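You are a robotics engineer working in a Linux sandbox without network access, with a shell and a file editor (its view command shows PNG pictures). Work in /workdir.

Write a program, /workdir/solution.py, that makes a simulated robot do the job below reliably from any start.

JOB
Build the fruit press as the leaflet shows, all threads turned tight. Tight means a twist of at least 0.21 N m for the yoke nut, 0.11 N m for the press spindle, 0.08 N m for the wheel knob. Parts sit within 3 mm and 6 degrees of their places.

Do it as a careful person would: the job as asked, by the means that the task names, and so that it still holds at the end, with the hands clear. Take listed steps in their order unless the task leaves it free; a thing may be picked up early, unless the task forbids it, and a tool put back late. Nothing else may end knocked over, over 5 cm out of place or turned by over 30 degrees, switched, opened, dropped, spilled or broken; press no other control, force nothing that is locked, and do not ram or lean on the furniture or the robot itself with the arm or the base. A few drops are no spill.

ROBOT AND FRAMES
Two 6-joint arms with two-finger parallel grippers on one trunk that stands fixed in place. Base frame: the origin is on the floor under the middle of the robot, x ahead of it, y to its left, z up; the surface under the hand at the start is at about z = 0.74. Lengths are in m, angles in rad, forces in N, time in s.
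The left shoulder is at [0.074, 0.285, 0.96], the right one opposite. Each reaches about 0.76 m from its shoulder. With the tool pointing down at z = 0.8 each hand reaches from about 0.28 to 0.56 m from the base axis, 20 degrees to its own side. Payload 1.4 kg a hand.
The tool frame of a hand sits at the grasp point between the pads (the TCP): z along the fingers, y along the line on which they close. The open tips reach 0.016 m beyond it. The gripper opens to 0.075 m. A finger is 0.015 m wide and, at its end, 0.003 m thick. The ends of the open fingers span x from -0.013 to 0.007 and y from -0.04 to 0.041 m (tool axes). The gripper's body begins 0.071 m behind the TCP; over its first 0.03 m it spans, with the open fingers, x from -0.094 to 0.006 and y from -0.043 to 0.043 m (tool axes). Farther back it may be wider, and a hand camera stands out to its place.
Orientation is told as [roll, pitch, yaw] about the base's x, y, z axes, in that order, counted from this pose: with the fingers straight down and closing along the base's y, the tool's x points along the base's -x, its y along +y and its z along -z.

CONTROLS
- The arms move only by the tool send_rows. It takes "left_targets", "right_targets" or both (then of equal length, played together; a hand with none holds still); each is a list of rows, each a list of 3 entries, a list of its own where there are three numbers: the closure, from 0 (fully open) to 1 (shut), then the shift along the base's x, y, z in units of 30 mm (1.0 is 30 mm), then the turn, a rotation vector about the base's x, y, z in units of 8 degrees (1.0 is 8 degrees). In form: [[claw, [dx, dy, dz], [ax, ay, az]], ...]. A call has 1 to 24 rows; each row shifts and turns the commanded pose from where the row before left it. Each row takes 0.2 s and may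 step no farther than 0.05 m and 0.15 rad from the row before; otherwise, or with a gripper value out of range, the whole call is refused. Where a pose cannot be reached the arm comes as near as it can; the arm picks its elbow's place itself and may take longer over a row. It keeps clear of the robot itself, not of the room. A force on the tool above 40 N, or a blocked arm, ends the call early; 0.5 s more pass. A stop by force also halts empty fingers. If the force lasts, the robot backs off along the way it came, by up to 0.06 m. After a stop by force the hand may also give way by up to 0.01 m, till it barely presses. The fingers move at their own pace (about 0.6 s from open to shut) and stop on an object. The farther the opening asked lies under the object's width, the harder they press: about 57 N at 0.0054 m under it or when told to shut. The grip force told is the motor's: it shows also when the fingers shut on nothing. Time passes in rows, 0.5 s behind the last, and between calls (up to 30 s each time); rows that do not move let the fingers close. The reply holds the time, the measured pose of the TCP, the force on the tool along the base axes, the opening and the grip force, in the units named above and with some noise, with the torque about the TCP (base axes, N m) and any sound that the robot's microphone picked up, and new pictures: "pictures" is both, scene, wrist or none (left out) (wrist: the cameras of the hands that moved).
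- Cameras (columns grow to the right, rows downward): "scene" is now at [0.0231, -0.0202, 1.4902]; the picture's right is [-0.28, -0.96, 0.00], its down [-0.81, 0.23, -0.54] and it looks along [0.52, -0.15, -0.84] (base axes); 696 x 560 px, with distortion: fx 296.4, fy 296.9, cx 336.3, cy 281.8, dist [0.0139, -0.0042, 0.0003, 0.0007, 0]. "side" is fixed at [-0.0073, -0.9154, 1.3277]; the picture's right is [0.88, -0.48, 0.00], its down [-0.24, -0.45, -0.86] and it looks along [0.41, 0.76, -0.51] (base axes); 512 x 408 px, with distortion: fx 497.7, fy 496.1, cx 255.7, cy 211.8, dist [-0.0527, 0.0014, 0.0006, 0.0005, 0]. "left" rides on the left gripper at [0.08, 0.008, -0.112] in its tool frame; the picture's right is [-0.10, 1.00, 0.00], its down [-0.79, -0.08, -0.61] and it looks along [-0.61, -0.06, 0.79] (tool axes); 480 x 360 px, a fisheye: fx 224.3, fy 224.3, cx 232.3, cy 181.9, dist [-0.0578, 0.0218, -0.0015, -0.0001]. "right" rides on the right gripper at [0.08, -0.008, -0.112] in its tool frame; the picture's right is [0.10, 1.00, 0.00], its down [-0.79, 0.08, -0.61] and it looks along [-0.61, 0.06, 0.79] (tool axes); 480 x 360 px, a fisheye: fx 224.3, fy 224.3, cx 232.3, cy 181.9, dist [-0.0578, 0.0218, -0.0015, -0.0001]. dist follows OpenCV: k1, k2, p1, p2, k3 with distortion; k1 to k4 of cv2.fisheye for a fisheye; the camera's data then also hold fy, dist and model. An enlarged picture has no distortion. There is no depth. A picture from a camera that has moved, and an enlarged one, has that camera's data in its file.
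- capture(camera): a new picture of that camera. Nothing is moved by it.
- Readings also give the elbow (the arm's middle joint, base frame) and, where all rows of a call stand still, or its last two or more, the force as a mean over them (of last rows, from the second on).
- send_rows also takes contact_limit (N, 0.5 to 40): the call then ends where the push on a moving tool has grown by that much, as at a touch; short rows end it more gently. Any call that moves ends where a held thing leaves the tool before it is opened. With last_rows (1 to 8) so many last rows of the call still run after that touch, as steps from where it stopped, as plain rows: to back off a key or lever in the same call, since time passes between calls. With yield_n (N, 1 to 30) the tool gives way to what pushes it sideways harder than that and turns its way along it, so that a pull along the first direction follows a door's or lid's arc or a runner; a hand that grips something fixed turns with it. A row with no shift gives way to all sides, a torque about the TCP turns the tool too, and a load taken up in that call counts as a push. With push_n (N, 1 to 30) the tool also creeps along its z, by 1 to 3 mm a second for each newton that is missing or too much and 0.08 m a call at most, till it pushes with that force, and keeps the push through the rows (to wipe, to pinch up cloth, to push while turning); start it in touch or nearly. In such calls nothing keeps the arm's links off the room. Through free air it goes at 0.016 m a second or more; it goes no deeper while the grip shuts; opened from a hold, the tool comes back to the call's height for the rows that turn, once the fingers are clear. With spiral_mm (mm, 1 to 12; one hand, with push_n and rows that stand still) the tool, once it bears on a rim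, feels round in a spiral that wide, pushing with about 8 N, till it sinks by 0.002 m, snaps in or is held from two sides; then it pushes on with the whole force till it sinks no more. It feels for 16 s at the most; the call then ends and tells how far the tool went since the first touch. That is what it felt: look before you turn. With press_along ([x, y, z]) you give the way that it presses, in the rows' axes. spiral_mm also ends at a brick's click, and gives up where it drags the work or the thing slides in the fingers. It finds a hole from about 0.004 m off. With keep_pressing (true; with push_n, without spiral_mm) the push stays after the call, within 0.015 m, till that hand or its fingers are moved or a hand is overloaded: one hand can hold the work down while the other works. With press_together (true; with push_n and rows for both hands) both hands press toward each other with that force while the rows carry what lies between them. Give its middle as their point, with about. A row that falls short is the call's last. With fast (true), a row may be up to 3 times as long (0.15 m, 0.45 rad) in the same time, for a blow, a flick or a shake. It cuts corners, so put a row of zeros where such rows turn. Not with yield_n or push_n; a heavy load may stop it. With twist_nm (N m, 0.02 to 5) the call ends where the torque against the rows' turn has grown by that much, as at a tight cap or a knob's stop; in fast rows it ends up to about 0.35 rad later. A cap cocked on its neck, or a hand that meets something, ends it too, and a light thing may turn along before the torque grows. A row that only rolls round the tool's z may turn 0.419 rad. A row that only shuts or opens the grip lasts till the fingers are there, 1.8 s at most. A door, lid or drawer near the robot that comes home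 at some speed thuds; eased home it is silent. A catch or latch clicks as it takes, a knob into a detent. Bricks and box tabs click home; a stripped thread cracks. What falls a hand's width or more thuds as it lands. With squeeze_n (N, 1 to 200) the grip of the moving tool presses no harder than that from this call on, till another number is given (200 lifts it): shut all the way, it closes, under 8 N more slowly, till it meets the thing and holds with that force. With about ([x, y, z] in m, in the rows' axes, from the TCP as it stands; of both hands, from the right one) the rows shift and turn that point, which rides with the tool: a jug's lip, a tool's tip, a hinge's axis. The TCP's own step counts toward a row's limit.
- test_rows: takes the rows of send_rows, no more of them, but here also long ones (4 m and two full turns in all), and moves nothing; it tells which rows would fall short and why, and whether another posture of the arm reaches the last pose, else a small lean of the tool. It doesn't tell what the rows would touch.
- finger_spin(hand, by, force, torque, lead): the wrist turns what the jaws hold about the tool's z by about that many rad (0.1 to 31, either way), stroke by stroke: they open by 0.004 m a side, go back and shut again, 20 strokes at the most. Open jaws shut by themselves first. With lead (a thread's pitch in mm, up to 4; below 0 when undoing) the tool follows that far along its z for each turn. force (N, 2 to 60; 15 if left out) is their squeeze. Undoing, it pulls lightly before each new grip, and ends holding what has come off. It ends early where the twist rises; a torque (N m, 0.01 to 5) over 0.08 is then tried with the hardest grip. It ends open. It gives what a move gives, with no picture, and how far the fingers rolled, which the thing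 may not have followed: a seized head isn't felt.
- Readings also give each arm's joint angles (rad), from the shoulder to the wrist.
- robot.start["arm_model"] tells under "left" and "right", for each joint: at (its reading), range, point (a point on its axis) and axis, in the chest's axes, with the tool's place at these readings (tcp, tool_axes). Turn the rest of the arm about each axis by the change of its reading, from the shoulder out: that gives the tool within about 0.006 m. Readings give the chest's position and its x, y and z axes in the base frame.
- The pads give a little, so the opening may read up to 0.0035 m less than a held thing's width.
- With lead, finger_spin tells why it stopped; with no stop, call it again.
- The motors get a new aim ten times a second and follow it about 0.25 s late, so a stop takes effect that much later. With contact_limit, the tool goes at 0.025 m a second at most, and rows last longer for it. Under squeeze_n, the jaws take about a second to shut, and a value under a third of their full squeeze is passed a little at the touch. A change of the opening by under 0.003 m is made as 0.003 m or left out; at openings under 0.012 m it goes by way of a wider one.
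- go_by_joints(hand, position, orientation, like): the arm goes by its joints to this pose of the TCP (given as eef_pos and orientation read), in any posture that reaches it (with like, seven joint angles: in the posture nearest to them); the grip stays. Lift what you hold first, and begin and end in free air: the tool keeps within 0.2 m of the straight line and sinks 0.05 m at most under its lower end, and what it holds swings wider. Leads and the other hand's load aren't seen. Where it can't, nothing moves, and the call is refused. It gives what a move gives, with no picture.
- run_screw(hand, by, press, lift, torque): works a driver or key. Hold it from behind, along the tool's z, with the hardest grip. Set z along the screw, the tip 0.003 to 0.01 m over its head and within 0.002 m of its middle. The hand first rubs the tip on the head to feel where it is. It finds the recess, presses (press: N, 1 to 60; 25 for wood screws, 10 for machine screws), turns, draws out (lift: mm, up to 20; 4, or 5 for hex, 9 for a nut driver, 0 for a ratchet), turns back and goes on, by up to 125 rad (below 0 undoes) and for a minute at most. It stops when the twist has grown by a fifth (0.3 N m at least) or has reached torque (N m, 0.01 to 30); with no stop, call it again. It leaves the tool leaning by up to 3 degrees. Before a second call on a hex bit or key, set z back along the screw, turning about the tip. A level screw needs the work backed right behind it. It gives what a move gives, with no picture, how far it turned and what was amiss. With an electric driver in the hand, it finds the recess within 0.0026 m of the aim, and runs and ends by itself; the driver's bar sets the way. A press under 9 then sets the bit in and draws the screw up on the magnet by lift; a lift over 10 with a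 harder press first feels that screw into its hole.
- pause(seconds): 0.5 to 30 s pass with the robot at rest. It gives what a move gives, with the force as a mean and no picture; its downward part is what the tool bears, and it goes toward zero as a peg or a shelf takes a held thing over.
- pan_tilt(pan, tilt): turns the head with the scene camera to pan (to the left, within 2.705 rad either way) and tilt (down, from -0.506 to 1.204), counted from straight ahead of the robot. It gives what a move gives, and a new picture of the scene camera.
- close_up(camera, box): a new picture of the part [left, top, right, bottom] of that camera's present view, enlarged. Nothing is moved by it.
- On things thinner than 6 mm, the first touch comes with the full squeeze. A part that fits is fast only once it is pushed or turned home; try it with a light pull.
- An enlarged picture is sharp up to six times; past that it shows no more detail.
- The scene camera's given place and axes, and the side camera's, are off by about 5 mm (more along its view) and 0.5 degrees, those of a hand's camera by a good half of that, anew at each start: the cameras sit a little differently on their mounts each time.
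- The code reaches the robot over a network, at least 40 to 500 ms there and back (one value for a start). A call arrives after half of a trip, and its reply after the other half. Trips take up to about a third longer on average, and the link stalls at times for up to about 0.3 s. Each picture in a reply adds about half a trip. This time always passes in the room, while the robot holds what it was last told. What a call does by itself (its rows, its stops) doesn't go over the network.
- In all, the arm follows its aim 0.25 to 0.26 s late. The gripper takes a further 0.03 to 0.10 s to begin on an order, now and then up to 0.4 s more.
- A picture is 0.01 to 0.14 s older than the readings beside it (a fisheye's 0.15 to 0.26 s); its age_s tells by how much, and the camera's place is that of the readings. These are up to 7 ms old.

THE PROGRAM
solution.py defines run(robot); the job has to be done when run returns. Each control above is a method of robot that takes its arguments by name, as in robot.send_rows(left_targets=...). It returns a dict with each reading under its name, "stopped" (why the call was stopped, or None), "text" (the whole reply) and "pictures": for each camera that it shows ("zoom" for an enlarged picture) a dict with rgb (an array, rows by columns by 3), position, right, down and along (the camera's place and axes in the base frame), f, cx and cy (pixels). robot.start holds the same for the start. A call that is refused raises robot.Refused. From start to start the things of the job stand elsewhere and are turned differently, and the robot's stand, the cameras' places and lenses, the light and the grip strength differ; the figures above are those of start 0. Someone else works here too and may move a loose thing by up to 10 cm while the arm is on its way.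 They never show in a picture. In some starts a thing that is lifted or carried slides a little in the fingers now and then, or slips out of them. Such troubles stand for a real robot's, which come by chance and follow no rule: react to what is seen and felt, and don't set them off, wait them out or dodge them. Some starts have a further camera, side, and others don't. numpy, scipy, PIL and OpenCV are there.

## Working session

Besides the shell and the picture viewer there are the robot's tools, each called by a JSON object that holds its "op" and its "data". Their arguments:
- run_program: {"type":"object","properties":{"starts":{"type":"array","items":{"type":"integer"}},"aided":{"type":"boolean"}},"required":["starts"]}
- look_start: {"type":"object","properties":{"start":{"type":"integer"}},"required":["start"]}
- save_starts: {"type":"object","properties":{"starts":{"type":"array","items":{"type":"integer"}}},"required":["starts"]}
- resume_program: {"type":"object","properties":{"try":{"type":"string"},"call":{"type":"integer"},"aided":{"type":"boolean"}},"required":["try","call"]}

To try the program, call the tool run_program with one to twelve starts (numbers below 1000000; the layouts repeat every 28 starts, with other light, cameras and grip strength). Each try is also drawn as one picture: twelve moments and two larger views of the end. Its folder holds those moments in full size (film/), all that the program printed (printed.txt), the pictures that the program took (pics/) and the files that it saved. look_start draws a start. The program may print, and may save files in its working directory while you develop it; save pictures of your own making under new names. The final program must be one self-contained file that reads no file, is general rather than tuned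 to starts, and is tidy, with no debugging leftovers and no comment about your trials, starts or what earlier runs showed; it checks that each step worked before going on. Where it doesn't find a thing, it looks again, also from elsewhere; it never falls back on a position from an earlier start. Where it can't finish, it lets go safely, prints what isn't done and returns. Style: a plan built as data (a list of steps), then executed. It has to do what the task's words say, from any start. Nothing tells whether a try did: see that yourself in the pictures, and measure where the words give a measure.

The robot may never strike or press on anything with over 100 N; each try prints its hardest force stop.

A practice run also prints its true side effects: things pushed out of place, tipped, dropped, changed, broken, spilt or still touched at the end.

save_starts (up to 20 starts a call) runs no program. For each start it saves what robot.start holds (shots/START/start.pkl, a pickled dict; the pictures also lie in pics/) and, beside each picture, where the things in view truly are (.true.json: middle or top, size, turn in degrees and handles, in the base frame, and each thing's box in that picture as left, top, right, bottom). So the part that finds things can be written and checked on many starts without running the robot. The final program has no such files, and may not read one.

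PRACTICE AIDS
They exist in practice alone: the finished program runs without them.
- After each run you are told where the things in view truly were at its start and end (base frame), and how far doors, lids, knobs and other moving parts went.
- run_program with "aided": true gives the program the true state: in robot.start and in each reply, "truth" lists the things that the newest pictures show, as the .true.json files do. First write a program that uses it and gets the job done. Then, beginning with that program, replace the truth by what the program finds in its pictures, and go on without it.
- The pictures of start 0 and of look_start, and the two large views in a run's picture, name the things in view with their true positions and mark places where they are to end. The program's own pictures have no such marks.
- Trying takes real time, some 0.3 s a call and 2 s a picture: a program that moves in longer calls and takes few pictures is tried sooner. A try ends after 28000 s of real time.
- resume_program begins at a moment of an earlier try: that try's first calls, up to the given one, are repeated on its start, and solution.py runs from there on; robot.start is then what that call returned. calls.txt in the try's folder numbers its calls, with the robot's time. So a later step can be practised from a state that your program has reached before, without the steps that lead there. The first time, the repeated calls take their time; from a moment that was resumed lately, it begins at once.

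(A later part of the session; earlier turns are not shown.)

```bash
cd /workdir; cat src/d_vision.py src/e_survey.py
```

```text
# ---------------------------------------------------------------- pictures

class View:
    """A picture with its camera."""

    def __init__(self, picture):
        self.rgb = picture['rgb']
        self.size = np.array(self.rgb.shape[1::-1])
        self.focal = np.array([picture['f'], picture.get('fy', picture['f'])])
        self.centre = np.array([picture['cx'], picture['cy']])
        self.model, self.dist = picture.get('model'), picture.get('dist')
        u, _, v = np.linalg.svd(np.c_[picture['right'], picture['down'], picture['along']])
        self.pose = pose(picture['position'], u @ v)
        smooth = cv2.GaussianBlur(self.rgb.astype(np.float32), (0, 0), 0.7)
        self.gx = cv2.Sobel(smooth, cv2.CV_32F, 1, 0, scale=1 / 8)
        self.gy = cv2.Sobel(smooth, cv2.CV_32F, 0, 1, scale=1 / 8)
        self.faint = max(1.5, 1.7 * np.median(np.sqrt((self.gx ** 2 + self.gy ** 2).sum(2))[::3, ::3]))
        self.screens, self._edge_maps = [], {}      # screens: the parts of the hand in it

    def palette(self):
        return Palette(self)

    def _pixels(self, local):
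        k = self.dist
        if self.model == 'fisheye':
            r = norm(local[..., :2], axis=-1, keepdims=True) + 1e-12
            angle = np.arctan2(r, local[..., 2:])
            plane = local[..., :2] / r * angle * np.polyval([*k[::-1], 1], angle ** 2)
        else:
            plane = local[..., :2] / np.maximum(local[..., 2:], 1e-3)
            if self.model == 'radial':
                a, b = plane[..., :1], plane[..., 1:]
                r2 = np.minimum(a * a + b * b, 3)
                plane = plane * (1 + k[0] * r2 + k[1] * r2 * r2) + np.concatenate(
                    [2 * k[2] * a * b + k[3] * (r2 + 2 * a * a), k[2] * (r2 + 2 * b * b) + 2 * k[3] * a * b], -1)
        return plane * self.focal + self.centre

    def project(self, points):
        return self._pixels((np.asarray(points, float) - self.pose[:3, 3]) @ self.pose[:3, :3])

    def slopes(self, points):
        """The points' pixels, and how these move with the points (n by 2 by 3)."""
        pixels = self.project(points)
        return pixels, np.stack([(self.project(points + step) - pixels) / 1e-5 for step in np.eye(3) * 1e-5], -1)

    def inside(self, pixels, border=3):
        within = ((pixels >= border) & (pixels <= self.size - 1 - border)).all(-1)
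        if self.model == 'fisheye':
            within &= norm((pixels - self.centre) / self.focal, axis=-1) < 1.02
        return within

    def colours(self, pixels):
        where = np.clip(np.round(pixels).astype(int), 0, self.size - 1)
        return self.rgb[where[..., 1], where[..., 0]].astype(float)

    def _strength(self, across2, along2):
        power = np.maximum(across2 - 2 * along2, 0)
        return power / (power + 4 * self.faint ** 2) * (power > self.faint ** 2)

    def edges_across(self, pixels, normals, reach, keep=4):
        """The strongest edges on a line through each pixel: their offsets along the normal, and strengths."""
        steps = np.arange(-reach - 1, reach + 1.01, 0.5, dtype=np.float32)
        grid = (pixels[:, None] + steps[:, None] * normals[:, None]).astype(np.float32)
        gx, gy = (cv2.remap(g, grid, None, cv2.INTER_CUBIC) for g in (self.gx, self.gy))
        nx, ny = normals[:, :1, None].astype(np.float32), normals[:, 1:, None].astype(np.float32)
        across, along = ((gx * nx + gy * ny) ** 2).sum(2), ((gy * nx - gx * ny) ** 2).sum(2)
        before, here, after = across[:, :-2], across[:, 1:-1], across[:, 2:]
        strength = self._strength(here, along[:, 1:-1]) * ((here >= before) & (here > after))
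        where = steps[1:-1] + 0.25 * (after - before) / np.maximum(2 * here - before - after, 1e-6)
        best = np.argsort(-strength * (1 - 0.3 * (steps[1:-1] / reach) ** 2), 1)[:, :keep]
        return np.take_along_axis(where, best, 1).clip(-99, 99), np.take_along_axis(strength, best, 1)

    def edge_maps(self, width=3):
        """For eight directions, how much each pixel's neighbourhood stands out by an edge across that direction."""
        if width not in self._edge_maps:
            xx, xy, yy = (self.gx ** 2).sum(2), (self.gx * self.gy).sum(2), (self.gy ** 2).sum(2)
            maps = []
            for angle in np.arange(8) * np.pi / 8:
                c, s = np.float32(np.cos(angle)), np.float32(np.sin(angle))
                across = c * c * xx + 2 * c * s * xy + s * s * yy
                edges = self._strength(across, 1.5 * (xx + yy - across)).astype(np.float32)
                near = cv2.GaussianBlur(cv2.dilate(edges, np.ones((width, width))), (0, 0), width / 3)
                maps.append(near - 0.5 * cv2.blur(near, (7 * width, 7 * width)))
            self._edge_maps[width] = np.pad(np.array(maps), ((0, 0), (1, 1), (1, 1)))
        return self._edge_maps[width]


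# ---------------------------------------------------------------- fitting models to a picture

@dataclass(eq=False)
class Freedom:
    """How far something may lie from where it is thought to be: columns of spread are twists in the pivot frame."""
    pivot: np.ndarray
    spread: np.ndarray

    def motion(self, amounts):
        return self.pivot @ offset(self.spread @ amounts) @ inv(self.pivot)

    def rates(self, points):
        """How the points move with each column (n by 3 by columns)."""
        shifts, turns = self.pivot[:3, :3] @ self.spread[:3], self.pivot[:3, :3] @ self.spread[3:]
        return shifts + np.cross(turns.T, (points - self.pivot[:3, 3])[:, None]).transpose(0, 2, 1)


def freedom(pivot, shift_mm, turn_deg):
    spread = np.diag(np.r_[np.broadcast_to(shift_mm, 3) * MM, np.broadcast_to(turn_deg, 3) * DEG])
    return Freedom(pivot, spread[:, spread.any(0)])


@dataclass(eq=False)
class Item:
    """A shape in a fit. It moves with its freedoms; one that rides on the hand keeps its place in the picture."""
    shape: Shape
    pose: np.ndarray
    freedoms: tuple = ()
    rides: bool = False
    seen: int = 0            # edge points in view
    match: float = 0.0       # share of them that lie on an edge of the picture
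    weakest: float = 0.0     # the same for the direction of edges that fits worst

    @property
    def fits(self):
        return self.seen >= 12 and self.match >= self.shape.evidence[0] and self.weakest >= self.shape.evidence[1]


def hidden(points, eye, items):
    """Which points the items hide from the eye."""
    behind = np.zeros(len(points), bool)
    for item in items:
        back = inv(item.pose)
        behind[~behind] = item.shape.hides(apply(back, points[~behind]), apply(back, eye))
    return behind


class Fit:
    """Moves a camera and some items, within their freedoms, till the items' edges lie on those of a picture."""
    SPACING = 3.0            # px between edge points
    NOISE = 1.2              # px; allows for errors that neighbouring points share

    def __init__(self, view, items, camera=None, screens=(), after=None):
        """after: a fit of other items to the same picture, whose result is taken as given."""
        self.view, self.items, self.camera, self.screens = view, items, camera, list(screens)
        self.columns, count = (dict(after.columns), len(after.amounts)) if after else ({}, 0)
        for free in ([camera] if camera else []) + [f for item in items for f in item.freedoms]:
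            if free not in self.columns:
                self.columns[free] = slice(count, count + free.spread.shape[1])
                count += free.spread.shape[1]
        self.amounts, self.covariance, self.score = np.zeros(count), np.eye(count), 0.0
        if after:
            known = len(after.amounts)
            self.amounts[:known], self.covariance[:known, :known] = after.amounts, after.covariance
        self.expected, self.sureness = self.amounts.copy(), inv(self.covariance)

    def start_from(self, other):
        for free in self.columns.keys() & other.columns.keys():
            self.amounts[self.columns[free]] = other.amounts[other.columns[free]]
        return self

    def moved(self, free):
        return free.motion(self.amounts[self.columns[free]]) if free else np.eye(4)

    def pose_of(self, item):
        """The item's fitted pose; for one that rides, as it would be with the camera unmoved."""
        T = item.pose
        for free in item.freedoms[::-1]:
            T = self.moved(free) @ T
        return T

    def _apparent(self, item):
        return self.pose_of(item) if item.rides else inv(self.moved(self.camera)) @ self.pose_of(item)

    def _sample(self):
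        """Picks the edge points that are in view."""
        eye, poses = self.view.pose[:3, 3], [self._apparent(item) for item in self.items + self.screens]
        local, owner = [], []
        for index, (item, T) in enumerate(zip(self.items, poses)):
            edges = item.shape.edges_from(apply(inv(T), eye))
            scale = self.view.focal[0] / norm(apply(T, item.shape.centre) - eye)
            edges = edges[::max(1, int(round(self.SPACING / (scale * EDGE_STEP))))]
            points = apply(T, edges[:, :3])
            rays = (points - eye) / norm(points - eye, axis=1, keepdims=True)
            good = self.view.inside(self.view.project(points)) & (rays @ self.view.pose[:3, 2] > 0.2)
            good &= np.abs((rays * (edges[:, 3:] @ T[:3, :3].T)).sum(1)) < 0.96
            local.append(edges[good])
            owner.append(np.full(good.sum(), index))
        self.local, self.owner = np.vstack(local), np.concatenate(owner)
        visible = ~hidden(self._points()[0], eye, [Item(item.shape, T) for item, T in zip(self.items + self.screens, poses)])
        self.local, self.owner = self.local[visible], self.owner[visible]
        return len(self.owner) >= 8

    def count(self):
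        """How many edge points are in view."""
        self._sample()
        return len(self.owner)

    def _points(self):
        poses = np.array([self._apparent(item) for item in self.items])[self.owner]
        return (np.einsum('nij,nj->ni', poses[:, :3, :3], self.local[:, :3]) + poses[:, :3, 3],
                np.einsum('nij,nj->ni', poses[:, :3, :3], self.local[:, 3:]))

    def _linearise(self):
        """The points' pixels, the edges' normals there, and how the pixels move with the amounts."""
        points, directions = self._points()
        pixels, slopes = self.view.slopes(points)
        along = np.einsum('nij,nj->ni', slopes, directions)
        normals = np.c_[-along[:, 1], along[:, 0]] / (norm(along, axis=1, keepdims=True) + 1e-12)
        rates = np.zeros((len(points), 3, len(self.amounts)))
        camera = self.moved(self.camera)
        for index, item in enumerate(self.items):
            mine = np.flatnonzero(self.owner == index)
            for free in item.freedoms if len(mine) else ():
                rates[mine, :, self.columns[free]] = (free.rates(points[mine]) if item.rides else
                                                      camera[:3, :3].T @ free.rates(apply(camera, points[mine])))
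        if self.camera:
            fixed = ~np.array([item.rides for item in self.items])[self.owner]
            rates[fixed, :, self.columns[self.camera]] = -self.camera.rates(points[fixed])
        return pixels, normals, slopes @ rates

    def refine(self, reaches=(5, 2.5), resample=True):
        """Pulls the edges onto those of the picture, from as many pixels away as the first reach."""
        for reach in reaches:
            if resample and not self._sample():
                self.score = 0.0
                for item in self.items:
                    item.seen, item.match, item.weakest = 0, 0.0, 0.0
                return self
            pixels, normals, rates = self._linearise()
            where, strength = self.view.edges_across(pixels, normals, reach)
            J, start = np.einsum('ni,nik->nk', normals, rates), self.amounts.copy()
            for width in np.geomspace(reach / 1.7, 0.7, 7):
                misses = where - (J @ (self.amounts - start))[:, None]
                pull = strength * np.exp(-0.5 * (misses / width) ** 2)
                weight = pull.sum(1) / (pull.sum(1) + 0.15) / max(self.NOISE, width) ** 2
                miss = (pull * misses).sum(1) / (pull.sum(1) + 1e-9)
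                information = J.T @ (J * weight[:, None]) + self.sureness
                self.amounts = self.amounts + np.linalg.solve(
                    information, J.T @ (weight * miss) - self.sureness @ (self.amounts - self.expected))
        self.covariance = inv(information)
        misses = where - (J @ (self.amounts - start))[:, None]
        self.hits = (np.minimum(2 * strength, 1) * np.exp(-0.5 * (misses / 0.9) ** 2)).max(1)
        surprise = self.amounts - self.expected
        self.score = self.hits.sum() - 0.25 * len(self.hits) - 0.5 * surprise @ self.sureness @ surprise
        facing = (normals @ [np.cos(np.arange(12) * np.pi / 12), np.sin(np.arange(12) * np.pi / 12)]) ** 4
        for index, item in enumerate(self.items):
            mine = self.owner == index
            item.seen, item.match = mine.sum(), self.hits[mine].sum() / max(mine.sum(), 1)
            item.weakest = ((self.hits[mine] @ facing[mine] + 4 * item.match) / (facing[mine].sum(0) + 4)).min()
        return self

    def search(self, tries=4, budget=12000):
        """Tries a grid over the freedoms that move the picture most, then refines the best places."""
        if not self._sample():
            return self.refine()
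        pixels, normals, rates = (a[::max(1, len(self.owner) // 350)] for a in self._linearise())
        spread = np.linalg.cholesky(inv(self.sureness))
        _, sizes, ways = np.linalg.svd(rates.reshape(-1, len(spread)) @ spread / np.sqrt(len(pixels)), False)
        step = 2.0
        while np.prod(2 * np.floor(2.7 * sizes / step) + 1) > budget:
            step *= 1.1
        counts = np.floor(2.7 * sizes / step).astype(int)
        used = np.flatnonzero(counts)
        if not len(used):
            return self.refine()
        grid = np.array(list(itertools.product(*(range(-n, n + 1) for n in counts[used]))), float)
        strides = spread @ ways[used].T * step / sizes[used]
        sigmas = norm(grid * step / sizes[used], axis=1)
        grid, sigmas = grid[sigmas < 3.3], sigmas[sigmas < 3.3]
        shifts = (rates @ strides).astype(np.float32) @ grid.T.astype(np.float32)
        columns, rows = (np.clip(shifts[:, k] + (pixels[:, k, None] + 1.5).astype(np.float32), 0,
                                 self.view.size[k] + 1).astype(np.int32) for k in (0, 1))
        direction = np.round(np.arctan2(normals[:, 1], normals[:, 0]) / (np.pi / 8)).astype(int) % 8
        maps = self.view.edge_maps(2 * int(max(1, step / 2.5)) + 1)
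        scores = maps[direction[:, None], rows, columns].mean(0) - 0.002 * sigmas ** 2
        start, results, top = self.amounts, [], scores.max()
        for _ in range(tries):
            best = scores.argmax()
            if results and scores[best] < 0.7 * top:
                break
            self.amounts = start + strides @ grid[best]
            self.refine((max(4, 1.5 * step), max(3, 0.8 * step), 2.5), resample=False)
            results.append((self.score, self.amounts))
            scores[norm(grid - grid[best], axis=1) < 2.5] = -9
        self.amounts = max(results, key=lambda result: result[0])[1]
        return self.refine((3, 2))

    @property
    def match(self):
        return sum(item.match * item.seen for item in self.items) / max(1, sum(item.seen for item in self.items))


# ---------------------------------------------------------------- finding things in a wide picture

def ground_grid(step, z=TABLE_Z):
    """Points on the table's plane, as far as any arm reaches."""
    x, y = np.meshgrid(np.arange(0.08, 0.9, step), np.arange(-0.8, 0.8, step), indexing='ij')
    points = np.c_[x.ravel(), y.ravel(), np.full(x.size, z)]
    return points[np.min([norm(points[:, :2] - SHOULDER[hand][:2], axis=1) for hand in HANDS], 0) < 0.8]


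def stitched(tiles):
    """One picture out of enlarged pictures from one place."""
    f = np.mean([tile['f'] for tile in tiles])
    boxes = np.array([(np.array([[0, 0], tile['rgb'].shape[1::-1]]) - [tile['cx'], tile['cy']]) * f / tile['f']
                      for tile in tiles])
    low = boxes[:, 0].min(0)
    size = tuple((boxes[:, 1].max(0) - low).astype(int).tolist())
    rgb = np.zeros((size[1], size[0], 3), np.uint8)
    for tile, box in zip(tiles, boxes):
        warp = np.c_[np.eye(2) * f / tile['f'], box[0] - low]
        cv2.warpAffine(tile['rgb'], warp, size, rgb, cv2.INTER_CUBIC, cv2.BORDER_TRANSPARENT)
    return {**tiles[0], 'rgb': rgb, 'f': f, 'cx': -low[0], 'cy': -low[1]}


class Palette:
    """The colours of a picture, counted from that of the table, which is what most of the work area shows."""

    def __init__(self, view):
        self.masks = {}
        logs = np.log(cv2.GaussianBlur(view.rgb.astype(np.float32), (0, 0), 1.0) + 3)
        self.chroma, self.light = logs[..., [0, 2]] - logs[..., 1:2], logs[..., 1]
        pixels = view.project(ground_grid(0.008))
        columns, rows = pixels[view.inside(pixels)].round().astype(int).T
        lit = self.light[rows, columns] > np.percentile(self.light[rows, columns], 80) - 0.6
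        chroma, light = self.chroma[rows, columns][lit], self.light[rows, columns][lit]
        blueness = chroma[:, 1] - chroma[:, 0]
        table = np.abs(blueness - np.percentile(blueness, 80)) < 0.07
        self.chroma -= np.median(chroma[table], 0)
        self.light -= np.median(light[table])

    def mask(self, names):
        """How much each pixel is like one of these colours, which bright light may bleach."""
        if not self.masks.keys() >= set(names):
            for name in set(names) - self.masks.keys():
                colour, spread = np.float32(COLOURS[name][:2]), COLOURS[name][2]
                strength = np.clip(self.chroma @ colour / max(colour @ colour, 1e-6), COLOURS[name][3], 1.3)
                stray = ((self.chroma - strength[..., None] * colour) ** 2).sum(2)
                self.masks[name] = np.exp(-0.5 * stray / (spread * (0.5 + 0.5 * strength)) ** 2)
                if name == 'black':
                    self.masks[name] *= self.light < cv2.blur(self.light, (61, 61)) - 0.3
        return np.max([self.masks[name] for name in names], 0)


def outline_from_above(shape, rest):
    """Edge points, points on the top, and points on the table around it, for a shape that lies in the pose rest."""
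    edges = np.c_[apply(rest, shape.edges[:, :3]), shape.edges[:, 3:] @ rest[:3, :3].T]
    eye = apply(inv(rest), UP * 5)
    edges = edges[~shape.hides(shape.edges[:, :3], eye) & (np.abs(edges[:, 5]) < 0.7)]
    skin = apply(rest, shape.skin)
    low, high = skin.min(0)[:2] - 0.012, skin.max(0)[:2] + 0.012
    x, y = np.random.default_rng(0).uniform(low, high, (1500, 2)).T
    z = np.max([solid.heights(rest, x, y) for solid in shape.solids], 0)
    tops, beside = np.c_[x, y, z][z > 0], np.c_[x, y, 0 * x][z <= 0]
    return edges[np.linspace(0, len(edges) - 1, 70).astype(int)], tops[:40], beside[:25]


def candidates(view, mask, shape, rest, looks, places, count=4):
    """The likeliest poses of a shape on the table, by its colour's mask and by the picture's edges."""
    edges, tops, beside = outline_from_above(shape, rest)
    reach = norm(tops[:, :2], axis=1).max()
    turns = [rz(yaw) for yaw in (np.arange(0, 2 * np.pi / looks, min(0.25, 0.005 / reach)) if looks else [0])]
    places = places[view.inside(view.project(places))]
    if not len(places):
        return []
    maps, mask = view.edge_maps(), np.pad(mask, 1)

    def scores(places, turns, by_edges):
        pixels, slopes = (a.astype(np.float32) for a in view.slopes(places))

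        def cells(points):
            where = (slopes.reshape(-1, 3) @ points.T.astype(np.float32)).reshape(len(places), 2, -1) + pixels[..., None]
            return tuple(np.clip(where[:, k] + 1.5, 0, view.size[k] + 1).astype(np.int32) for k in (1, 0))
        rows = []
        for turn in turns:
            rows.append(0.4 * mask[cells(tops @ turn.T)].mean(1) - 0.4 * mask[cells(beside @ turn.T)].mean(1))
            if by_edges:
                along = slopes @ turn @ edges[:, 3:].T
                direction = np.round(np.arctan2(along[:, 0], -along[:, 1]) / (np.pi / 8)).astype(int) % 8
                rows[-1] += maps[(direction, *cells(edges[:, :3] @ turn.T))].mean(1)
        return np.array(rows)
    places = places[np.argsort(-scores(places, turns[::4], False).max(0))[:500]]
    places = (places[:, None] + np.array(list(itertools.product((-2, 2), (-2, 2), (0,)))) * MM).reshape(-1, 3)
    table, found = scores(places, turns, True), []
    for _ in range(count):
        turn, place = np.unravel_index(table.argmax(), table.shape)
        found.append(pose(places[place], turns[turn]) @ rest)
        table[:, norm(places - places[place], axis=1) < min(0.5 * reach, 0.012)] = -9
    return found


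def colour_share(view, mask, shape, T, rest, screens):
    """How much of the visible top of a shape at T has its colour."""
    points = apply(T @ inv(rest), outline_from_above(shape, rest)[1])
    pixels = view.project(points[~hidden(points, view.pose[:3, 3], screens)])
    return mask[tuple(pixels[view.inside(pixels)].round().astype(int).T[::-1])].sum() / max(len(pixels), 10)
```

```bash
cd /workdir; cat src/f_world.py src/g_head.py
```

```text
# ---------------------------------------------------------------- what is where

def doubt(shift_mm, turn_deg):
    return np.r_[np.broadcast_to(shift_mm, 3) * MM, np.broadcast_to(turn_deg, 3) * DEG]


LEAST_DOUBT = doubt(0.25, 0.15)
ON_TABLE, FALLEN = doubt((2.5, 2.5, 0), (0, 0, 2)), doubt(4, 5)
ROBOT = Item(Shape([prism(rectangle(200, 840), 880, 920, place=at(60), show='')]
                   + [prism(45, 920, 1000, place=at(60, side), show='') for side in (-300, 300)]), np.eye(4))
MAST = Shape([prism(100, 920, 1450)])


@dataclass(eq=False)
class Thing:
    name: str
    kind: Kind
    support: 'Thing' = None     # what it rests on; None for the table
    local: np.ndarray = None    # its pose there; None while it is held or not found
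    slack: np.ndarray = None    # how freely it lies there
    doubt: np.ndarray = None    # how far its pose may be off
    sighting: Item = None       # how it fitted the last picture
    tight: bool = False
    bound: 'Place' = None       # where it was last taken to
    trace: np.ndarray = None    # the point near which it got lost

    @property
    def shown(self):
        return self.sighting is not None and self.sighting.fits

    @property
    def absent(self):
        return self.sighting is not None and self.sighting.seen >= 12 and self.sighting.match < 0.35

    @property
    def pose(self):
        return self.support.pose @ self.local if self.support else self.local

    @property
    def stack(self):
        """From what lies on the table up to the thing itself."""
        return (self.support.stack if self.support else []) + [self]

    @property
    def located(self):
        return all(thing.local is not None for thing in self.stack)

    @property
    def middle(self):
        return apply(self.pose, self.kind.shape.centre)

    def put(self, T, support, slack):
        self.support, self.local = support, inv(support.pose) @ T if support else T
        self.slack = self.doubt = slack

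    def lose(self, trace):
        self.support, self.local, self.trace = None, None, trace

    def forget_turn(self):
        self.doubt = np.r_[self.doubt[:5], 45 * DEG]

    def loosen(self, share):
        self.doubt = np.maximum(self.doubt, share * self.slack)

    def freedom(self):
        doubts = self.doubt.copy()
        upright = tilt_of(self.pose) < 20 * DEG
        if upright and (not self.kind.looks or doubts[5] > 20 * DEG):
            doubts[5] = 0
        return Freedom(self.pose if upright else pose(self.middle), np.diag(doubts)[:, doubts > 0])


@dataclass
class Guess:
    """Where a thing may be, and how well that agrees with the pictures that show the place."""
    pose: np.ndarray
    rest: np.ndarray
    doubts: np.ndarray
    views: list
    match: float
    score: float


def spread_about(shape, T, doubts):
    return Freedom(pose(apply(T, shape.centre)), np.diag(doubts)[:, doubts > 0])


class Terrain:
    """The height of whatever stands on and around the table, as seen from straight above."""
    CORNER, CELLS, UNIT = np.array([-0.2, -0.95]), (1200, 1800), 0.25 * MM

    def __init__(self, floor, placed):
        self.heights, self.widened = floor.copy(), {}
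        for shape, T in placed:
            for solid in shape.solids:
                corners = (apply(T, solid.skin)[:, :2] - self.CORNER) / MM
                low = np.maximum(corners.min(0).astype(int) - 1, 0)
                high = np.minimum(corners.max(0).astype(int) + 3, self.CELLS)
                x, y = np.meshgrid(*(self.CORNER[k] + np.arange(low[k], high[k]) * MM for k in (0, 1)), indexing='ij')
                patch = self.heights[low[0]:high[0], low[1]:high[1]]
                patch[:] = np.maximum(patch, (solid.heights(T, x, y) - TABLE_Z) / self.UNIT)

    def above(self, points, margin):
        """How far the points lie above the highest thing within the margin (mm) around them."""
        cell = 1 if margin <= 8 else 3 if margin <= 20 else 6
        if margin not in self.widened:
            coarse = cv2.dilate(self.heights, np.ones((cell, cell)))[::cell, ::cell]
            across = 2 * int(round(margin / cell)) + 1
            self.widened[margin] = cv2.dilate(coarse, cv2.getStructuringElement(cv2.MORPH_ELLIPSE, (across, across)))
        heights = self.widened[margin]
        index = np.clip((points[..., :2] - self.CORNER) / (cell * MM) + 0.5, 0, np.array(heights.shape) - 1).astype(int)
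        return points[..., 2] - TABLE_Z - heights[index[..., 0], index[..., 1]] * self.UNIT

    def clear(self, points, margin, below=None):
        return self.above(points, margin).min() > (margin if below is None else below) * MM


class World:
    """The things of the job, and the room around them."""

    def __init__(self):
        self.base, self.rack, self.holder = Thing('press base', BASE), Thing('rack', RACK), Thing('holder', HOLDER)
        self.staves = [Thing(f'stave {k + 1}', STAVE, self.rack, slot, doubt((0.5, 2, 0), (0.5, 1, 1)), np.zeros(6))
                       for k, slot in enumerate(RACK_SLOTS)]
        self.spindle = Thing('spindle', SPINDLE, self.holder, at(z=HOLDER_FLOOR),
                             doubt((0.7, 0.7, 0.4), 2), doubt((0.3, 0.3, 0), (1, 1, 45)))
        self.sieve, self.hoop, self.block = Thing('sieve', SIEVE), Thing('hoop', HOOP), Thing('press block', BLOCK)
        self.cap, self.yoke, self.wheel = Thing('thrust cap', CAP), Thing('yoke', YOKE), Thing('hand wheel', WHEEL)
        self.nuts, self.knob = [Thing('first nut', NUT), Thing('second nut', NUT)], Thing('knob', KNOB)
        self.things = [self.base, self.rack, self.sieve, self.hoop, self.block, self.yoke, self.holder, self.wheel,
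                       self.cap, *self.nuts, self.knob, self.spindle, *self.staves]
        self.floor = np.zeros(Terrain.CELLS, np.int16)
        self.table = self.spare = None

    def located(self, but=()):
        return [thing for thing in self.things if thing.located and not set(thing.stack) & set(but)]

    def missing(self):
        return [thing for thing in self.things if thing.local is None]

    def homes(self, thing):
        """The places that are made to keep a thing of this kind."""
        if thing.kind is STAVE:
            return [Place(self.rack, slot, ((16 * MM, MM),)) for slot in RACK_SLOTS]
        return [Place(self.holder, at(z=HOLDER_FLOOR), ((26 * MM, 0.6 * MM),))] if thing.kind is SPINDLE else []

    def seats(self, thing):
        """The places into which a thing may have dropped."""
        return [place for place in self.homes(thing) + [thing.bound] if place and place.support and place.support.located]

    def terrain(self, but=(), more=(), walls=True):
        return Terrain(self.floor * walls, [(thing.kind.shape, thing.pose) for thing in self.located(but)] + list(more))

    def buried(self, thing):
        """Whether a thing is lost, or has fallen and lies under another."""
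        return not thing.located or thing.slack is FALLEN and not self.terrain([thing]).clear(
            apply(thing.pose, thing.kind.shape.skin), 0, -12)

    def read_room(self, view):
        """Finds the table; what stands behind its last visible part counts as a wall."""
        cell = 5
        x, y = np.meshgrid(*(Terrain.CORNER[k] + np.arange(2, Terrain.CELLS[k], cell) * MM for k in (0, 1)),
                           indexing='ij')
        points, eye = np.c_[x.ravel(), y.ravel(), np.full(x.size, TABLE_Z + MM)], view.pose[:3, 3]
        pixels, palette = view.project(points), view.palette
        shows = ((palette.mask(['table']) > 0.25) & (palette.light > -0.9)).astype(np.uint8)
        columns, rows = np.clip(pixels, 0, view.size - 1).round().astype(int).T
        bare = cv2.morphologyEx(shows, cv2.MORPH_OPEN, np.ones((3, 3)))[rows, columns] & view.inside(pixels)
        bare &= ~hidden(points, eye, [ROBOT]) & (points[:, 0] > 0.1)
        covered = hidden(points, eye, [Item(thing.kind.shape, thing.pose) for thing in self.located()])
        covered = cv2.dilate(covered.reshape(x.shape).astype(np.uint8), np.ones((5, 5)))
        labels = cv2.connectedComponents(cv2.morphologyEx(bare.reshape(x.shape) | covered, cv2.MORPH_OPEN,
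                                                          np.ones((5, 5))), connectivity=4)[1].ravel()
        table = labels == np.bincount(labels[labels > 0]).argmax()
        away = norm(points[:, :2] - eye[:2], axis=1)
        sector = np.degrees(np.arctan2(points[:, 1] - eye[1], points[:, 0] - eye[0])).round().astype(int) % 360
        farthest = np.zeros(360)
        np.maximum.at(farthest, sector[table], away[table])
        beyond = (away > farthest[sector] + 0.005) & (farthest[sector] > 0)
        walls = np.kron(beyond.reshape(x.shape), np.ones((cell, cell))) * 0.6 / Terrain.UNIT
        self.floor = Terrain(walls.astype(np.int16), [(ROBOT.shape, ROBOT.pose), (MAST, ROBOT.pose)]).heights
        self.table = points[table] - UP * MM
        if self.located():
            planes = ConvexHull(np.vstack([apply(thing.pose, thing.kind.shape.skin[::5])[:, :2]
                                           for thing in self.located()])).equations
            table &= (points[:, :2] @ planes[:, :2].T + planes[:, 2]).max(1) < 0.05
            self.spare = cv2.distanceTransform(table.reshape(x.shape).astype(np.uint8), cv2.DIST_L2, 5) * cell * MM

    def room_around(self, points):
        """How much safe table there is around the points."""
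        index = np.clip((points[..., :2] - Terrain.CORNER) / (5 * MM), 0, np.array(self.spare.shape) - 1).astype(int)
        return self.spare[index[..., 0], index[..., 1]]

    def in_view(self, view, but=()):
        def shows(thing):
            toward = thing.middle - view.pose[:3, 3]
            return (toward @ view.pose[:3, 2] > -thing.kind.shape.radius
                    and view.inside(view.project(apply(thing.pose, thing.kind.shape.skin[::7]))).any())
        return [thing for thing in self.located(but) if shows(thing)]

    def screens(self, view, but=()):
        return [*(Item(thing.kind.shape, thing.pose) for thing in self.in_view(view, but)), *view.screens, ROBOT]

    def fit(self, view, camera, wanted=()):
        """Fits the camera and the things in view to a picture, and takes over what fitted well.

        The wanted things are searched for one by one if need be. Gives the fit, or None where nothing fitted."""
        things, screens = self.in_view(view), [*view.screens, ROBOT]
        for thing in self.things:
            thing.sighting = None
        if not things:
            return None
        free = {below: below.freedom() for thing in things for below in thing.stack}
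        items = {thing: Item(thing.kind.shape, thing.pose, tuple(free[below] for below in thing.stack))
                 for thing in things}

        def fit_of(some, after=None):
            others = [Item(thing.kind.shape, thing.pose) for thing in things if thing not in some]
            return Fit(view, [items[thing] for thing in some], camera, screens + others, after)

        def fitting():
            return [thing for thing in things if items[thing].fits]
        rigid = Fit(view, [Item(thing.kind.shape, thing.pose) for thing in things], camera, screens).search()
        fit = fit_of(things).start_from(rigid).refine((6, 3.5, 2))
        fit = fit_of(fitting()).start_from(fit).refine((3, 2)) if fitting() else None
        for thing in wanted:
            if thing in things and items[thing].seen >= 12 and thing not in fitting():
                alone = fit_of([thing], fit).search()
                fit = alone if thing in fitting() else fit
        moves = {}
        for thing, item in items.items():
            thing.sighting = item
        for thing in {below for thing in fitting() for below in thing.stack}:
            moves[thing] = inv(thing.pose) @ fit.moved(free[thing]) @ thing.pose
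        for thing, move in moves.items():
            left = np.sqrt(free[thing].spread ** 2 @ np.diag(fit.covariance)[fit.columns[free[thing]]])
            thing.local = thing.local @ move
            thing.doubt = np.where(left > 0, np.maximum(left, np.minimum(LEAST_DOUBT, thing.doubt)), thing.doubt)
        return fit

    def group(self, thing):
        """The shape and the colours of a thing with all that rests on it."""
        def relative(other):
            return np.eye(4) if other is thing else relative(other.support) @ other.local
        members = [other for other in self.things if thing in other.stack
                   and all(link.local is not None for link in other.stack[len(thing.stack):])]
        if len(members) == 1:
            return thing.kind.shape, thing.kind.colours, thing.kind.looks
        return (Shape([solid.moved(relative(other)) for other in members for solid in other.kind.shape.solids]),
                {colour for other in members for colour in other.kind.colours}, 1)

    def best_turn(self, view, shape, T, turns, screens, doubts):
        """Fits a shape at T with each of the turns about its z; gives the best item, with its fitted pose."""
        items = []
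        for turn in turns:
            start = T @ at(R=rz(turn))
            item = Item(shape, start, (spread_about(shape, T, doubts),))
            item.pose = Fit(view, [item], None, screens).refine((6, 4, 2.5)).pose_of(item)
            items.append(item)
        return max(items, key=lambda item: item.match)

    def find_turn(self, thing, view):
        """Tries a thing at all its turns in a picture that shows it from near by."""
        turns = np.arange(thing.kind.twins) * 2 * np.pi / thing.kind.twins / thing.kind.looks
        doubts = np.r_[thing.doubt[:5], 5 * DEG]
        item = self.best_turn(view, thing.kind.shape, thing.pose, turns, self.screens(view, [thing]), doubts)
        if item.fits:
            thing.put(item.pose, thing.support, doubts)

    def unexplained(self, view, colours):
        """A mask without the known things of these colours."""
        mask = np.ones(view.size[::-1], np.uint8)
        for thing in self.in_view(view):
            for solid in thing.kind.shape.solids if thing.kind.colours[0] in colours else ():
                pixels = view.project(apply(thing.pose, solid.skin))
                if solid.hole is None and view.inside(pixels).any():
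                    cv2.fillConvexPoly(mask, cv2.convexHull(pixels.astype(np.int32)), 0)
        return mask

    def guesses(self, thing, view, mask, terrain):
        """Likely poses of a thing in a picture: each with how it rests there, and how far it may be off."""
        shape, _, looks = self.group(thing)
        places, level = ground_grid(0.008), doubt((3, 3, 0), (0, 0, 4))
        for T in candidates(view, mask, shape, np.eye(4), looks, places[terrain.above(places, 6) > -MM]):
            yield T, np.eye(4), level
        if thing.trace is not None:
            for seat in self.seats(thing):
                yield seat.entry, np.eye(4), level
            places = places[norm(places[:, :2] - thing.trace[:2], axis=1) < 0.25]
            places = np.unique(np.vstack([places] + [places - np.outer(terrain.above(places, margin), UP)
                                                     for margin in (0, 8)]), axis=0)
            for R in (np.eye(3), *thing.kind.rests):
                for T in candidates(view, mask, shape, shape.lying(R), looks if R[2, 2] == 1 else 1, places, 6):
                    yield T, shape.lying(R), FALLEN

    def find(self, thing, views):
        """Looks for a thing in pictures of the same scene; true where it is found. One that fell has to show in two."""
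        shape, colours, looks = self.group(thing)
        masks = {view: view.palette.mask(colours) * self.unexplained(view, colours) for view in views}
        screens, terrain = {view: self.screens(view) for view in views}, self.terrain(walls=False)

        def rated(T, rest, doubts, items):
            whole = {view: Fit(view, [Item(shape, T)]).count() for view in items}
            items = {view: item for view, item in items.items() if item.seen > max(20, 0.4 * whole[view])}
            skin = apply(T, shape.skin)
            if not items or np.mean(terrain.above(skin, 0) > -2 * MM - doubts[2]) < 0.85 or terrain.clear(skin, 3, 8):
                return None
            share = np.mean([colour_share(view, masks[view], shape, T, rest, screens[view]) for view in items])
            match = np.mean([item.match for item in items.values()]) + 0.06 * min(len(items) - 1, 2)
            strayed = 0 if thing.trace is None else max(0, norm(T[:2, 3] - thing.trace[:2]) - 0.15)
            score = match + 0.4 * share - 0.5 * strayed - 0.06 * bool(doubts[2])
            return Guess(T, rest, doubts, list(items), match, score) if share > 0.3 else None

        def in_all(guess):
            order = guess.views + [view for view in views if view not in guess.views]
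            free, fit = spread_about(shape, guess.pose, guess.doubts), None
            for view in order:
                item = Item(shape, guess.pose, (free,))
                fit = Fit(view, [item], freedom(view.pose, 0.7, 0.1), screens[view], fit).search(2, 2000)
            items = {view: Item(shape, fit.pose_of(item)) for view in order}
            for view in order:
                Fit(view, [items[view]], freedom(view.pose, 0.7, 0.1), screens[view]).refine((3, 2.5))
            return rated(fit.pose_of(item), guess.rest, guess.doubts, items)

        guesses = []
        for view in views[-2:]:
            for T, rest, doubts in self.guesses(thing, view, masks[view], terrain):
                item = self.best_turn(view, shape, T, [0], screens[view], doubts)
                guesses.append(rated(item.pose, rest, doubts, {view: item}))
        guesses = sorted(filter(None, guesses), key=lambda guess: -guess.score)
        if len(views) > 1:
            guesses = sorted(filter(None, map(in_all, guesses[:16])), key=lambda guess: -guess.score)
        if DEBUG: [print(thing.name,(apply(g.pose,shape.centre)*1e3).round(),round(np.degrees(tilt_of(g.pose))),len(g.views),round(g.match,2),round(g.score,2)) for g in guesses[:4]]
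        if not guesses or guesses[0].doubts is FALLEN and len(guesses[0].views) < 2:
            return False
        best, view = guesses[0], guesses[0].views[0]
        if thing.kind.twins > 1:
            turns = np.arange(thing.kind.twins) * 2 * np.pi / thing.kind.twins / max(looks, 1)
            item = self.best_turn(view, shape, best.pose, turns, screens[view], best.doubts)
            best.pose, best.match = item.pose, max(item.match, best.match)
        if best.match >= LEAST_MATCH[thing.kind]:
            self.set_at(thing, best.pose, FALLEN if best.doubts is FALLEN else ON_TABLE)
        return thing.located

    def set_at(self, thing, T, slack):
        """Takes it that a thing lies at about T: in a place that is made for it, if there is one."""
        for seat in self.seats(thing):
            if norm(T[:3, 3] - seat.entry[:3, 3]) < 5 * MM and tilt_of(T) < 6 * DEG:
                turn = yaw_of(inv(seat.entry) @ T)
                turn -= 0 if seat.thread else wrap(turn, 2 * np.pi / thing.kind.folds)
                thing.put(seat.entry @ at(R=rz(turn)), seat.support, seat.slack)
                return
        thing.put(T, None, slack)
        thing.loosen(3 * (slack is ON_TABLE))

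    def find_missing(self, views):
        in_vain = set()
        for thing in self.missing():
            if thing.kind not in in_vain and not self.find(thing, views):
                in_vain.add(thing.kind)


# ---------------------------------------------------------------- the head camera

class Head:
    """Surveys the table. The arms have to be out of the way."""
    TILE = np.array([232, 187])      # px of the whole picture that one enlarged picture covers

    def __init__(self, robot, world):
        self.robot, self.world = robot, world
        self.error, self.doubt = np.eye(4), doubt(5, 0.5)

    def _view(self, picture):
        view = View(picture)
        view.pose = view.pose @ self.error
        return view

    def whole(self):
        return self._view(self.robot.capture(camera='scene')['pictures']['scene'])

    def enlarged(self, whole, points):
        """An enlarged picture that holds all these points."""
        pixels = whole.project(points)
        low, high = np.maximum(pixels.min(0) - 8, 0), np.minimum(pixels.max(0) + 8, whole.size)
        counts = np.ceil((high - low) / (self.TILE - 4)).astype(int)
        first = np.clip((low + high - counts * (self.TILE - 4)) / 2, 0, None)
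        corners = [np.minimum(first + np.array(index) * (self.TILE - 4), whole.size - self.TILE)
                   for index in np.ndindex(*counts)]
        return self._view(stitched([self.robot.close_up(camera='scene', box=np.r_[corner, corner + self.TILE].tolist())
                                    ['pictures']['zoom'] for corner in corners]))

    def align(self, view, wanted=()):
        """Fits the camera and the known things to a picture."""
        camera = Freedom(view.pose, np.diag(self.doubt))
        fit = self.world.fit(view, camera, wanted)
        if fit:
            aligned = fit.moved(camera) @ view.pose
            self.error, view.pose, self.doubt = self.error @ inv(view.pose) @ aligned, aligned, doubt(4, 0.4)

    def table_view(self, whole):
        table = self.world.table
        near = np.min([norm(table[:, :2] - SHOULDER[hand][:2], axis=1) for hand in HANDS], 0) < 0.76
        return self.enlarged(whole, table[near & (np.abs(table[:, 1]) < 0.7)])

    def survey(self):
        """Finds the table and the things on it."""
        whole = self.whole()
        self.world.read_room(whole)
        view = self.table_view(whole)
        self.world.find_missing([view])
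        self.align(view)
        whole.pose = view.pose
        self.world.read_room(whole)

    def check(self, suspects):
        """Looks at the table anew. Gives the picture, and the things that it does not show where they were."""
        world, view = self.world, self.table_view(self.whole())
        loose = [thing for thing in world.located() if thing.support in (None, world.rack)]
        for thing in loose:
            thing.loosen(1)
        self.align(view, [*loose, *suspects])
        gone = [thing for thing in loose if thing.absent] + [thing for thing in suspects if not thing.shown]
        return view, {next(link for link in thing.stack if link in gone) for thing in gone}
```

```bash
cd /workdir; cat src/h_arm.py
```

```text
# ---------------------------------------------------------------- the hand

PAD = np.array([0.5, 0, -10]) * MM      # the middle of the pads
WIDEST = 75 * MM
FINGER_SECTIONS = ((-16, 4, 2.8), (0, 17, 5), (12, 29, 8), (30, 47, 14), (70, 95, 26))     # z, back edge, thickness
FINGER_OUTLINE = np.array([(35, 0, 28), (25.1, 0, 14), (17.8, 0, 2), (9.2, 0, -8), (4, 0, -13.6), (-7, 0, -13.6),
                           (-7, 2.7, -13.6), (-7, 3.7, -8), (-7, 5, -1), (-7, 6.2, 6), (-7, 7.7, 14), (-7, 11.9, 24)])


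def finger_shape(side):
    return Shape([hull([(x, side * y, z) for z, back, thickness in pair for x in (-7, back) for y in (0, thickness)])
                  for pair in zip(FINGER_SECTIONS, FINGER_SECTIONS[1:])])


FINGERS = {side: finger_shape(side) for side in (-1, 1)}
FINGER_TIPS = {side: Shape(FINGERS[side].solids[:1]).cloud(2.5 * MM) for side in (-1, 1)}
FINGER_BACKS = {side: Shape(FINGERS[side].solids[1:]).cloud(6 * MM) for side in (-1, 1)}
PALM = Shape([prism(rectangle(100, 86), 70, 101, place=at(44), show=''), prism(30, 101, 190, place=at(44), show='')])
PALM_CLOUD = np.vstack([PALM.cloud(9 * MM), Shape([prism(rectangle(34, 44), 108, 140, place=at(-86))]).cloud(7 * MM)])


def hand_clouds(opening):
    """Points on the fingertips, and on the rest of the hand."""
    tips, backs = (np.vstack([cloud[side] + [0, side * opening / 2, 0] for side in cloud])
                   for cloud in (FINGER_TIPS, FINGER_BACKS))
    return tips, np.vstack([backs, PALM_CLOUD])


# ---------------------------------------------------------------- an arm

class Calibration:
    """Where a hand truly is at given motor angles: a Kalman filter on the arm's errors, fed by the hand's camera."""
    OFFSET, PLAY, SCALE, DRIFT, STAND, TOOL = (slice(6 * k, 6 * k + 6) for k in range(6))
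    MIDDLE, PIVOT = np.array([0, 0.3, 1.5, 1.2, 0, 0]), pose((0.45, -0.1, TABLE_Z))
    WANDER = np.array([2, 2.5, 3, 4, 4, 4]) * 1e-3

    def __init__(self, hand):
        self.hand, self.last, self.looks = hand, self.MIDDLE, 0
        self.errors = np.zeros(36)
        self.errors[self.PLAY] = -0.004
        self.covariance = np.diag(np.r_[np.array([1.2, 1.2, 1.5, 2.5, 2.5, 2.5]) * DEG, [0.004] * 6, [0.008] * 6,
                                        self.WANDER, doubt((6, 6, 1.5), (0.1, 0.1, 0.5)), doubt(1, 0.3)] ** 2)

    def _stand(self):
        return self.PIVOT @ offset(self.errors[self.STAND]) @ inv(self.PIVOT)

    def _true(self, joints):
        e = self.errors
        return joints + e[self.OFFSET] + e[self.DRIFT] + e[self.SCALE] * (joints - self.MIDDLE)

    def pose_at(self, joints):
        return self._stand() @ forward(self.hand, self._true(joints)) @ offset(self.errors[self.TOOL])

    def joints_for(self, T):
        true = inverse(self.hand, inv(self._stand()) @ T @ inv(offset(self.errors[self.TOOL])))
        return true - (self._true(true) - true) / (1 + self.errors[self.SCALE])

    def freedom(self, motors, sides):
        """Readies the filter for a picture; gives how far the hand may be from where it is thought to be."""
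        kept = np.ones(36)
        kept[self.DRIFT] = 0.9 * np.exp(-norm(motors - self.last) / 0.6)
        self.errors, self.covariance, self.last = self.errors * kept, self.covariance * np.outer(kept, kept), motors
        self.covariance[self.DRIFT, self.DRIFT] += np.diag(self.WANDER ** 2 * (1 - kept[self.DRIFT] ** 2))
        joints = motors + self.errors[self.PLAY] * sides
        T = self.pose_at(joints)
        J = np.kron(np.eye(2), T[:3, :3].T) @ jacobian(self.hand, self._true(joints))
        self._rates = np.hstack([J, J * sides, J * (joints - self.MIDDLE), J, adjoint(inv(T) @ self.PIVOT), np.eye(6)])
        return Freedom(T, np.linalg.cholesky(self._rates @ self.covariance @ self._rates.T
                                             + np.diag(doubt(0.1, 0.03) ** 2)))

    def learn(self, sides, free, amounts, covariance):
        """Takes in the fit of the freedom that was given out last."""
        gain = self.covariance @ self._rates.T @ inv(free.spread).T
        seen = free.motion(amounts) @ free.pivot
        for _ in range(2):
            miss = twist_of(inv(self.pose_at(self.last + self.errors[self.PLAY] * sides)) @ seen)
            self.errors = self.errors + gain @ np.linalg.solve(free.spread, miss)
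        self.covariance = self.covariance - gain @ (np.eye(6) - covariance) @ gain.T
        self.looks += 1


class Blocked(Failed):
    """A move ended early."""


class Arm:
    """Moves one arm. Friction and play make each joint trail its command on the side it last moved from."""
    FRICTION = np.array([5, 15, 12, 9, 7, 7]) * 1e-3        # rad
    STIFFNESS = np.array([80, 80, 80, 10, 10, 10])          # N m / rad
    BACK_OFF = np.array([6, 8, 8, 10, 10, 10]) * 1e-3       # rad

    def __init__(self, robot, hand):
        self.robot, self.hand, self.calibration = robot, hand, Calibration(hand)
        self.sides, self.closure, self.parked, self.mount_known = np.zeros(6), 0.0, False, False
        self.held = self.held_width = None      # the thing in the hand, and its width between the pads
        self.hold = self.first_hold = None      # its pose in the hand: as last seen, and as it was taken
        self.take(robot.start)
        self.aim, self.target, self.farthest = forward(hand, self.motors), self.joints, self.joints
        self.lens = View(robot.start['pictures'][hand])
        self.mount = inv(self.aim) @ self.lens.pose

    def take(self, reply):
        roll, pitch, yaw = reply[f'{self.hand}_orientation']
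        self.motors = inverse(self.hand, pose(reply[f'{self.hand}_eef_pos'], rz(yaw) @ ry(pitch) @ rx(roll)))
        self.opening = reply[f'{self.hand}_width']
        self.force, self.moment = (np.array(reply[f'{self.hand}_{name}']) for name in ('force', 'moment'))
        return reply

    @property
    def play(self):
        return self.calibration.errors[Calibration.PLAY]

    @property
    def joints(self):
        return self.motors + self.play * self.sides

    @property
    def pose(self):
        return self.calibration.pose_at(self.joints)

    @property
    def emptied(self):
        """Whether the thing that it held has slipped out."""
        return self.held is not None and self.opening < self.held_width - 4.5 * MM

    def joints_for(self, T):
        return self.calibration.joints_for(T)

    def _rows(self, command, fast):
        """The rows from the present aim to the pose at these motor angles."""
        goal = forward(self.hand, np.clip(command, JOINT_LOW - [0, 0, 0.1, 0, 0, 0], JOINT_HIGH))
        shift, turn = goal[:3, 3] - self.aim[:3, 3], rlog(goal[:3, :3] @ self.aim[:3, :3].T)
        count = int(max(norm(shift) / 0.0495, norm(turn) / 0.149) / (3 if fast else 1)) + 1
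        self.aim = goal
        return [[self.closure, (shift / count / 0.03).tolist(), (turn / count / (8 * DEG)).tolist()]] * count

    def _command(self, joints, lead=0.0):
        return joints + (self.FRICTION - self.play) * self.sides + lead

    def _send(self, rows, **options):
        for first in range(0, len(rows), 24):
            reply = self.take(self.robot.send_rows(**{f'{self.hand}_targets': rows[first:first + 24]}, **options))
            if reply['stopped']:
                self.resume(1.0)
                self.take(self.robot.pause(seconds=1))
                raise Blocked(f"the {self.hand} arm {reply['stopped']}")

    def resume(self, share):
        """After a move through free air: takes the place where the arm came to rest as that of its command."""
        self.aim = blend(self.aim, forward(self.hand, self._command(self.joints)), share)
        self.target = self.farthest = self.joints

    def _rest(self):
        return [self.closure, [0, 0, 0], [0, 0, 0]]

    def follow(self, path, exact=True, lead=0.0, still=0, jaws=None, **options):
        """Goes through these joint angles, after setting the jaws. lead is added to the commands, to bear a force."""
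        rows, self.parked = [], False
        if jaws is not None:
            self.set_opening(jaws)
            rows.append(self._rest())
        for joints in path:
            sides = np.where((joints - self.farthest) * self.sides < -0.002, -self.sides, self.sides)
            sides = np.where(sides == 0, np.sign(joints - self.target), sides)
            self.farthest = np.where((joints - self.farthest) * sides > 0, joints, self.farthest)
            turned, self.sides = (sides != self.sides).any(), sides
            if turned and exact:
                rows += self._rows(self._command(self.target, lead), options.get('fast'))
            rows += self._rows(self._command(joints, lead), options.get('fast'))
            self.target = joints
        self._send(rows + [self._rest()] * still, **options)

    def straight(self, T, step=0.02, start=()):
        """The joint angles along a straight way to T from the last target, or from the end of the path start."""
        start = self.calibration.pose_at([self.target, *start][-1])
        twist = twist_of(inv(start) @ T)
        count = int(max(norm(twist[:3]) / step, norm(twist[3:]) / 0.1)) + 1
        path = self.joints_for(np.array([blend(start, T, (k + 1) / count) for k in range(count)]))
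        if joint_room(path[-1]) < -0.05:
            raise Failed(f'the {self.hand} arm does not reach that far')
        return list(path[joint_room(path) >= -0.05])

    def line_up(self, T, height, step):
        """The joint angles from T straight up by that height, or as far as the arm reaches."""
        heights = np.linspace(0, height, int(np.ceil(height / step - 1e-6)) + 1)
        line = self.joints_for(np.array([raised(T, z) for z in heights]))
        return list(line[:1 + np.argmax(np.r_[joint_room(line[1:]), -1] < 0)])

    def lift(self, height, step=8 * MM):
        self.follow(self.line_up(self.calibration.pose_at(self.target), max(height, 0), step)[1:], still=1)

    def run_up(self, T):
        """The last two steps to T, such that each joint arrives the way it will go on when the hand is lowered."""
        joints = self.joints_for(T)
        onward = self.joints_for(raised(T, -0.01)) - joints
        sides = np.where(np.abs(onward) > 0.002, np.sign(onward), [1, 1, 1, -1, -1, 1])
        return [joints - sides * self.BACK_OFF, joints]

    def miss(self, T):
        """How far the pads, and what they hold, are from where they would be with the hand at T."""
        points = np.vstack([PAD, apply(self.hold, self.held.kind.shape.skin[::9])]) if self.held else PAD[None]
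        return norm(apply(self.pose, points) - apply(T, points), axis=1).max()

    def arrive(self, path, T):
        """Goes along the path and on to T, which is in free air."""
        self.follow([*path, *self.run_up(T)], exact=False, still=1)
        self.resume(0.4 if self.miss(T) < 2.5 * MM else 0.8)

    def descent(self, T, height):
        """The joint angles from that height over T slowly down to T."""
        line = self.line_up(T, height, 3 * MM)
        return [self.run_up(self.calibration.pose_at(line[-1]))[0], *line[::-1]]

    def come_down(self, T, height=12 * MM):
        """Goes to that height over T, and from there down to T."""
        descent = self.descent(T, height)
        top, now = self.calibration.pose_at(descent[1]), self.calibration.pose_at(self.target)
        below = top[2, 3] - now[2, 3]
        way = self.line_up(now, below, max(6 * MM, below / 4))[1:] if below > 4 * MM else []
        self.follow([*way, *self.straight(top, start=way[-1:])[:-1], *descent], still=1)

    def settle(self, T, tolerance, tries=2):
        """Brings the hand to T, which is in free air, till it is within the tolerance."""
        for _ in range(tries):
            if self.miss(T) > tolerance:
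                self.come_down(T)
                self.resume(0.3 if self.miss(T) < 2.5 * MM else 0.7)

    def set_opening(self, opening):
        """Takes effect with the next move."""
        self.closure = float(np.clip(1 - opening / WIDEST, 0, 1))

    def jaws(self, opening):
        self.set_opening(opening)
        self._send([self._rest()])

    def cloud(self, opening=None):
        """Points all over the hand and what it holds."""
        held = [apply(self.hold, self.held.kind.shape.skin)] if self.held else []
        return np.vstack([*hand_clouds(opening or self.opening), *held])

    def screens(self):
        """The hand itself, which hides a part of its camera's view."""
        T = self.pose
        return [Item(PALM, T, rides=True)] + [Item(FINGERS[side], T @ pose((0, side * self.opening / 2, 0)), rides=True)
                                              for side in FINGERS]

    def picture(self, points, half):
        """A picture of the hand's camera: the whole, or an enlarged one of that many px around these points."""
        if points is None:
            view = View(self.robot.capture(camera=self.hand)['pictures'][self.hand])
        else:
            self.lens.pose = self.pose @ self.mount
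            pixels, room = self.lens.project(points), np.array([165, 150]) - half
            middle = np.clip((pixels.min(0) + pixels.max(0)) / 2, self.lens.centre - room, self.lens.centre + room)
            box = np.r_[middle - half, middle + half].tolist()
            view = View(self.robot.close_up(camera=self.hand, box=box)['pictures']['zoom'])
        view.pose = self.pose @ self.mount
        return view

    def find_fingers(self):
        """Measures how the camera sits on the hand, by the outline of the fingers."""
        self.jaws(0.07)
        view = self.picture(np.array([apply(self.pose, (0, side * 0.04, 0)) for side in FINGERS]), 80)
        outlines = [Item(Shape([wire((FINGER_OUTLINE + [0, self.opening / MM / 2, 0]) * [1, side, 1])]), self.pose)
                    for side in FINGERS]
        camera = freedom(view.pose, (2, 2, 3), 0.2)
        fit = Fit(view, outlines, camera).search()
        if min(item.match for item in outlines) > 0.55:
            self.mount, self.mount_known = inv(self.pose) @ fit.moved(camera) @ view.pose, True
```

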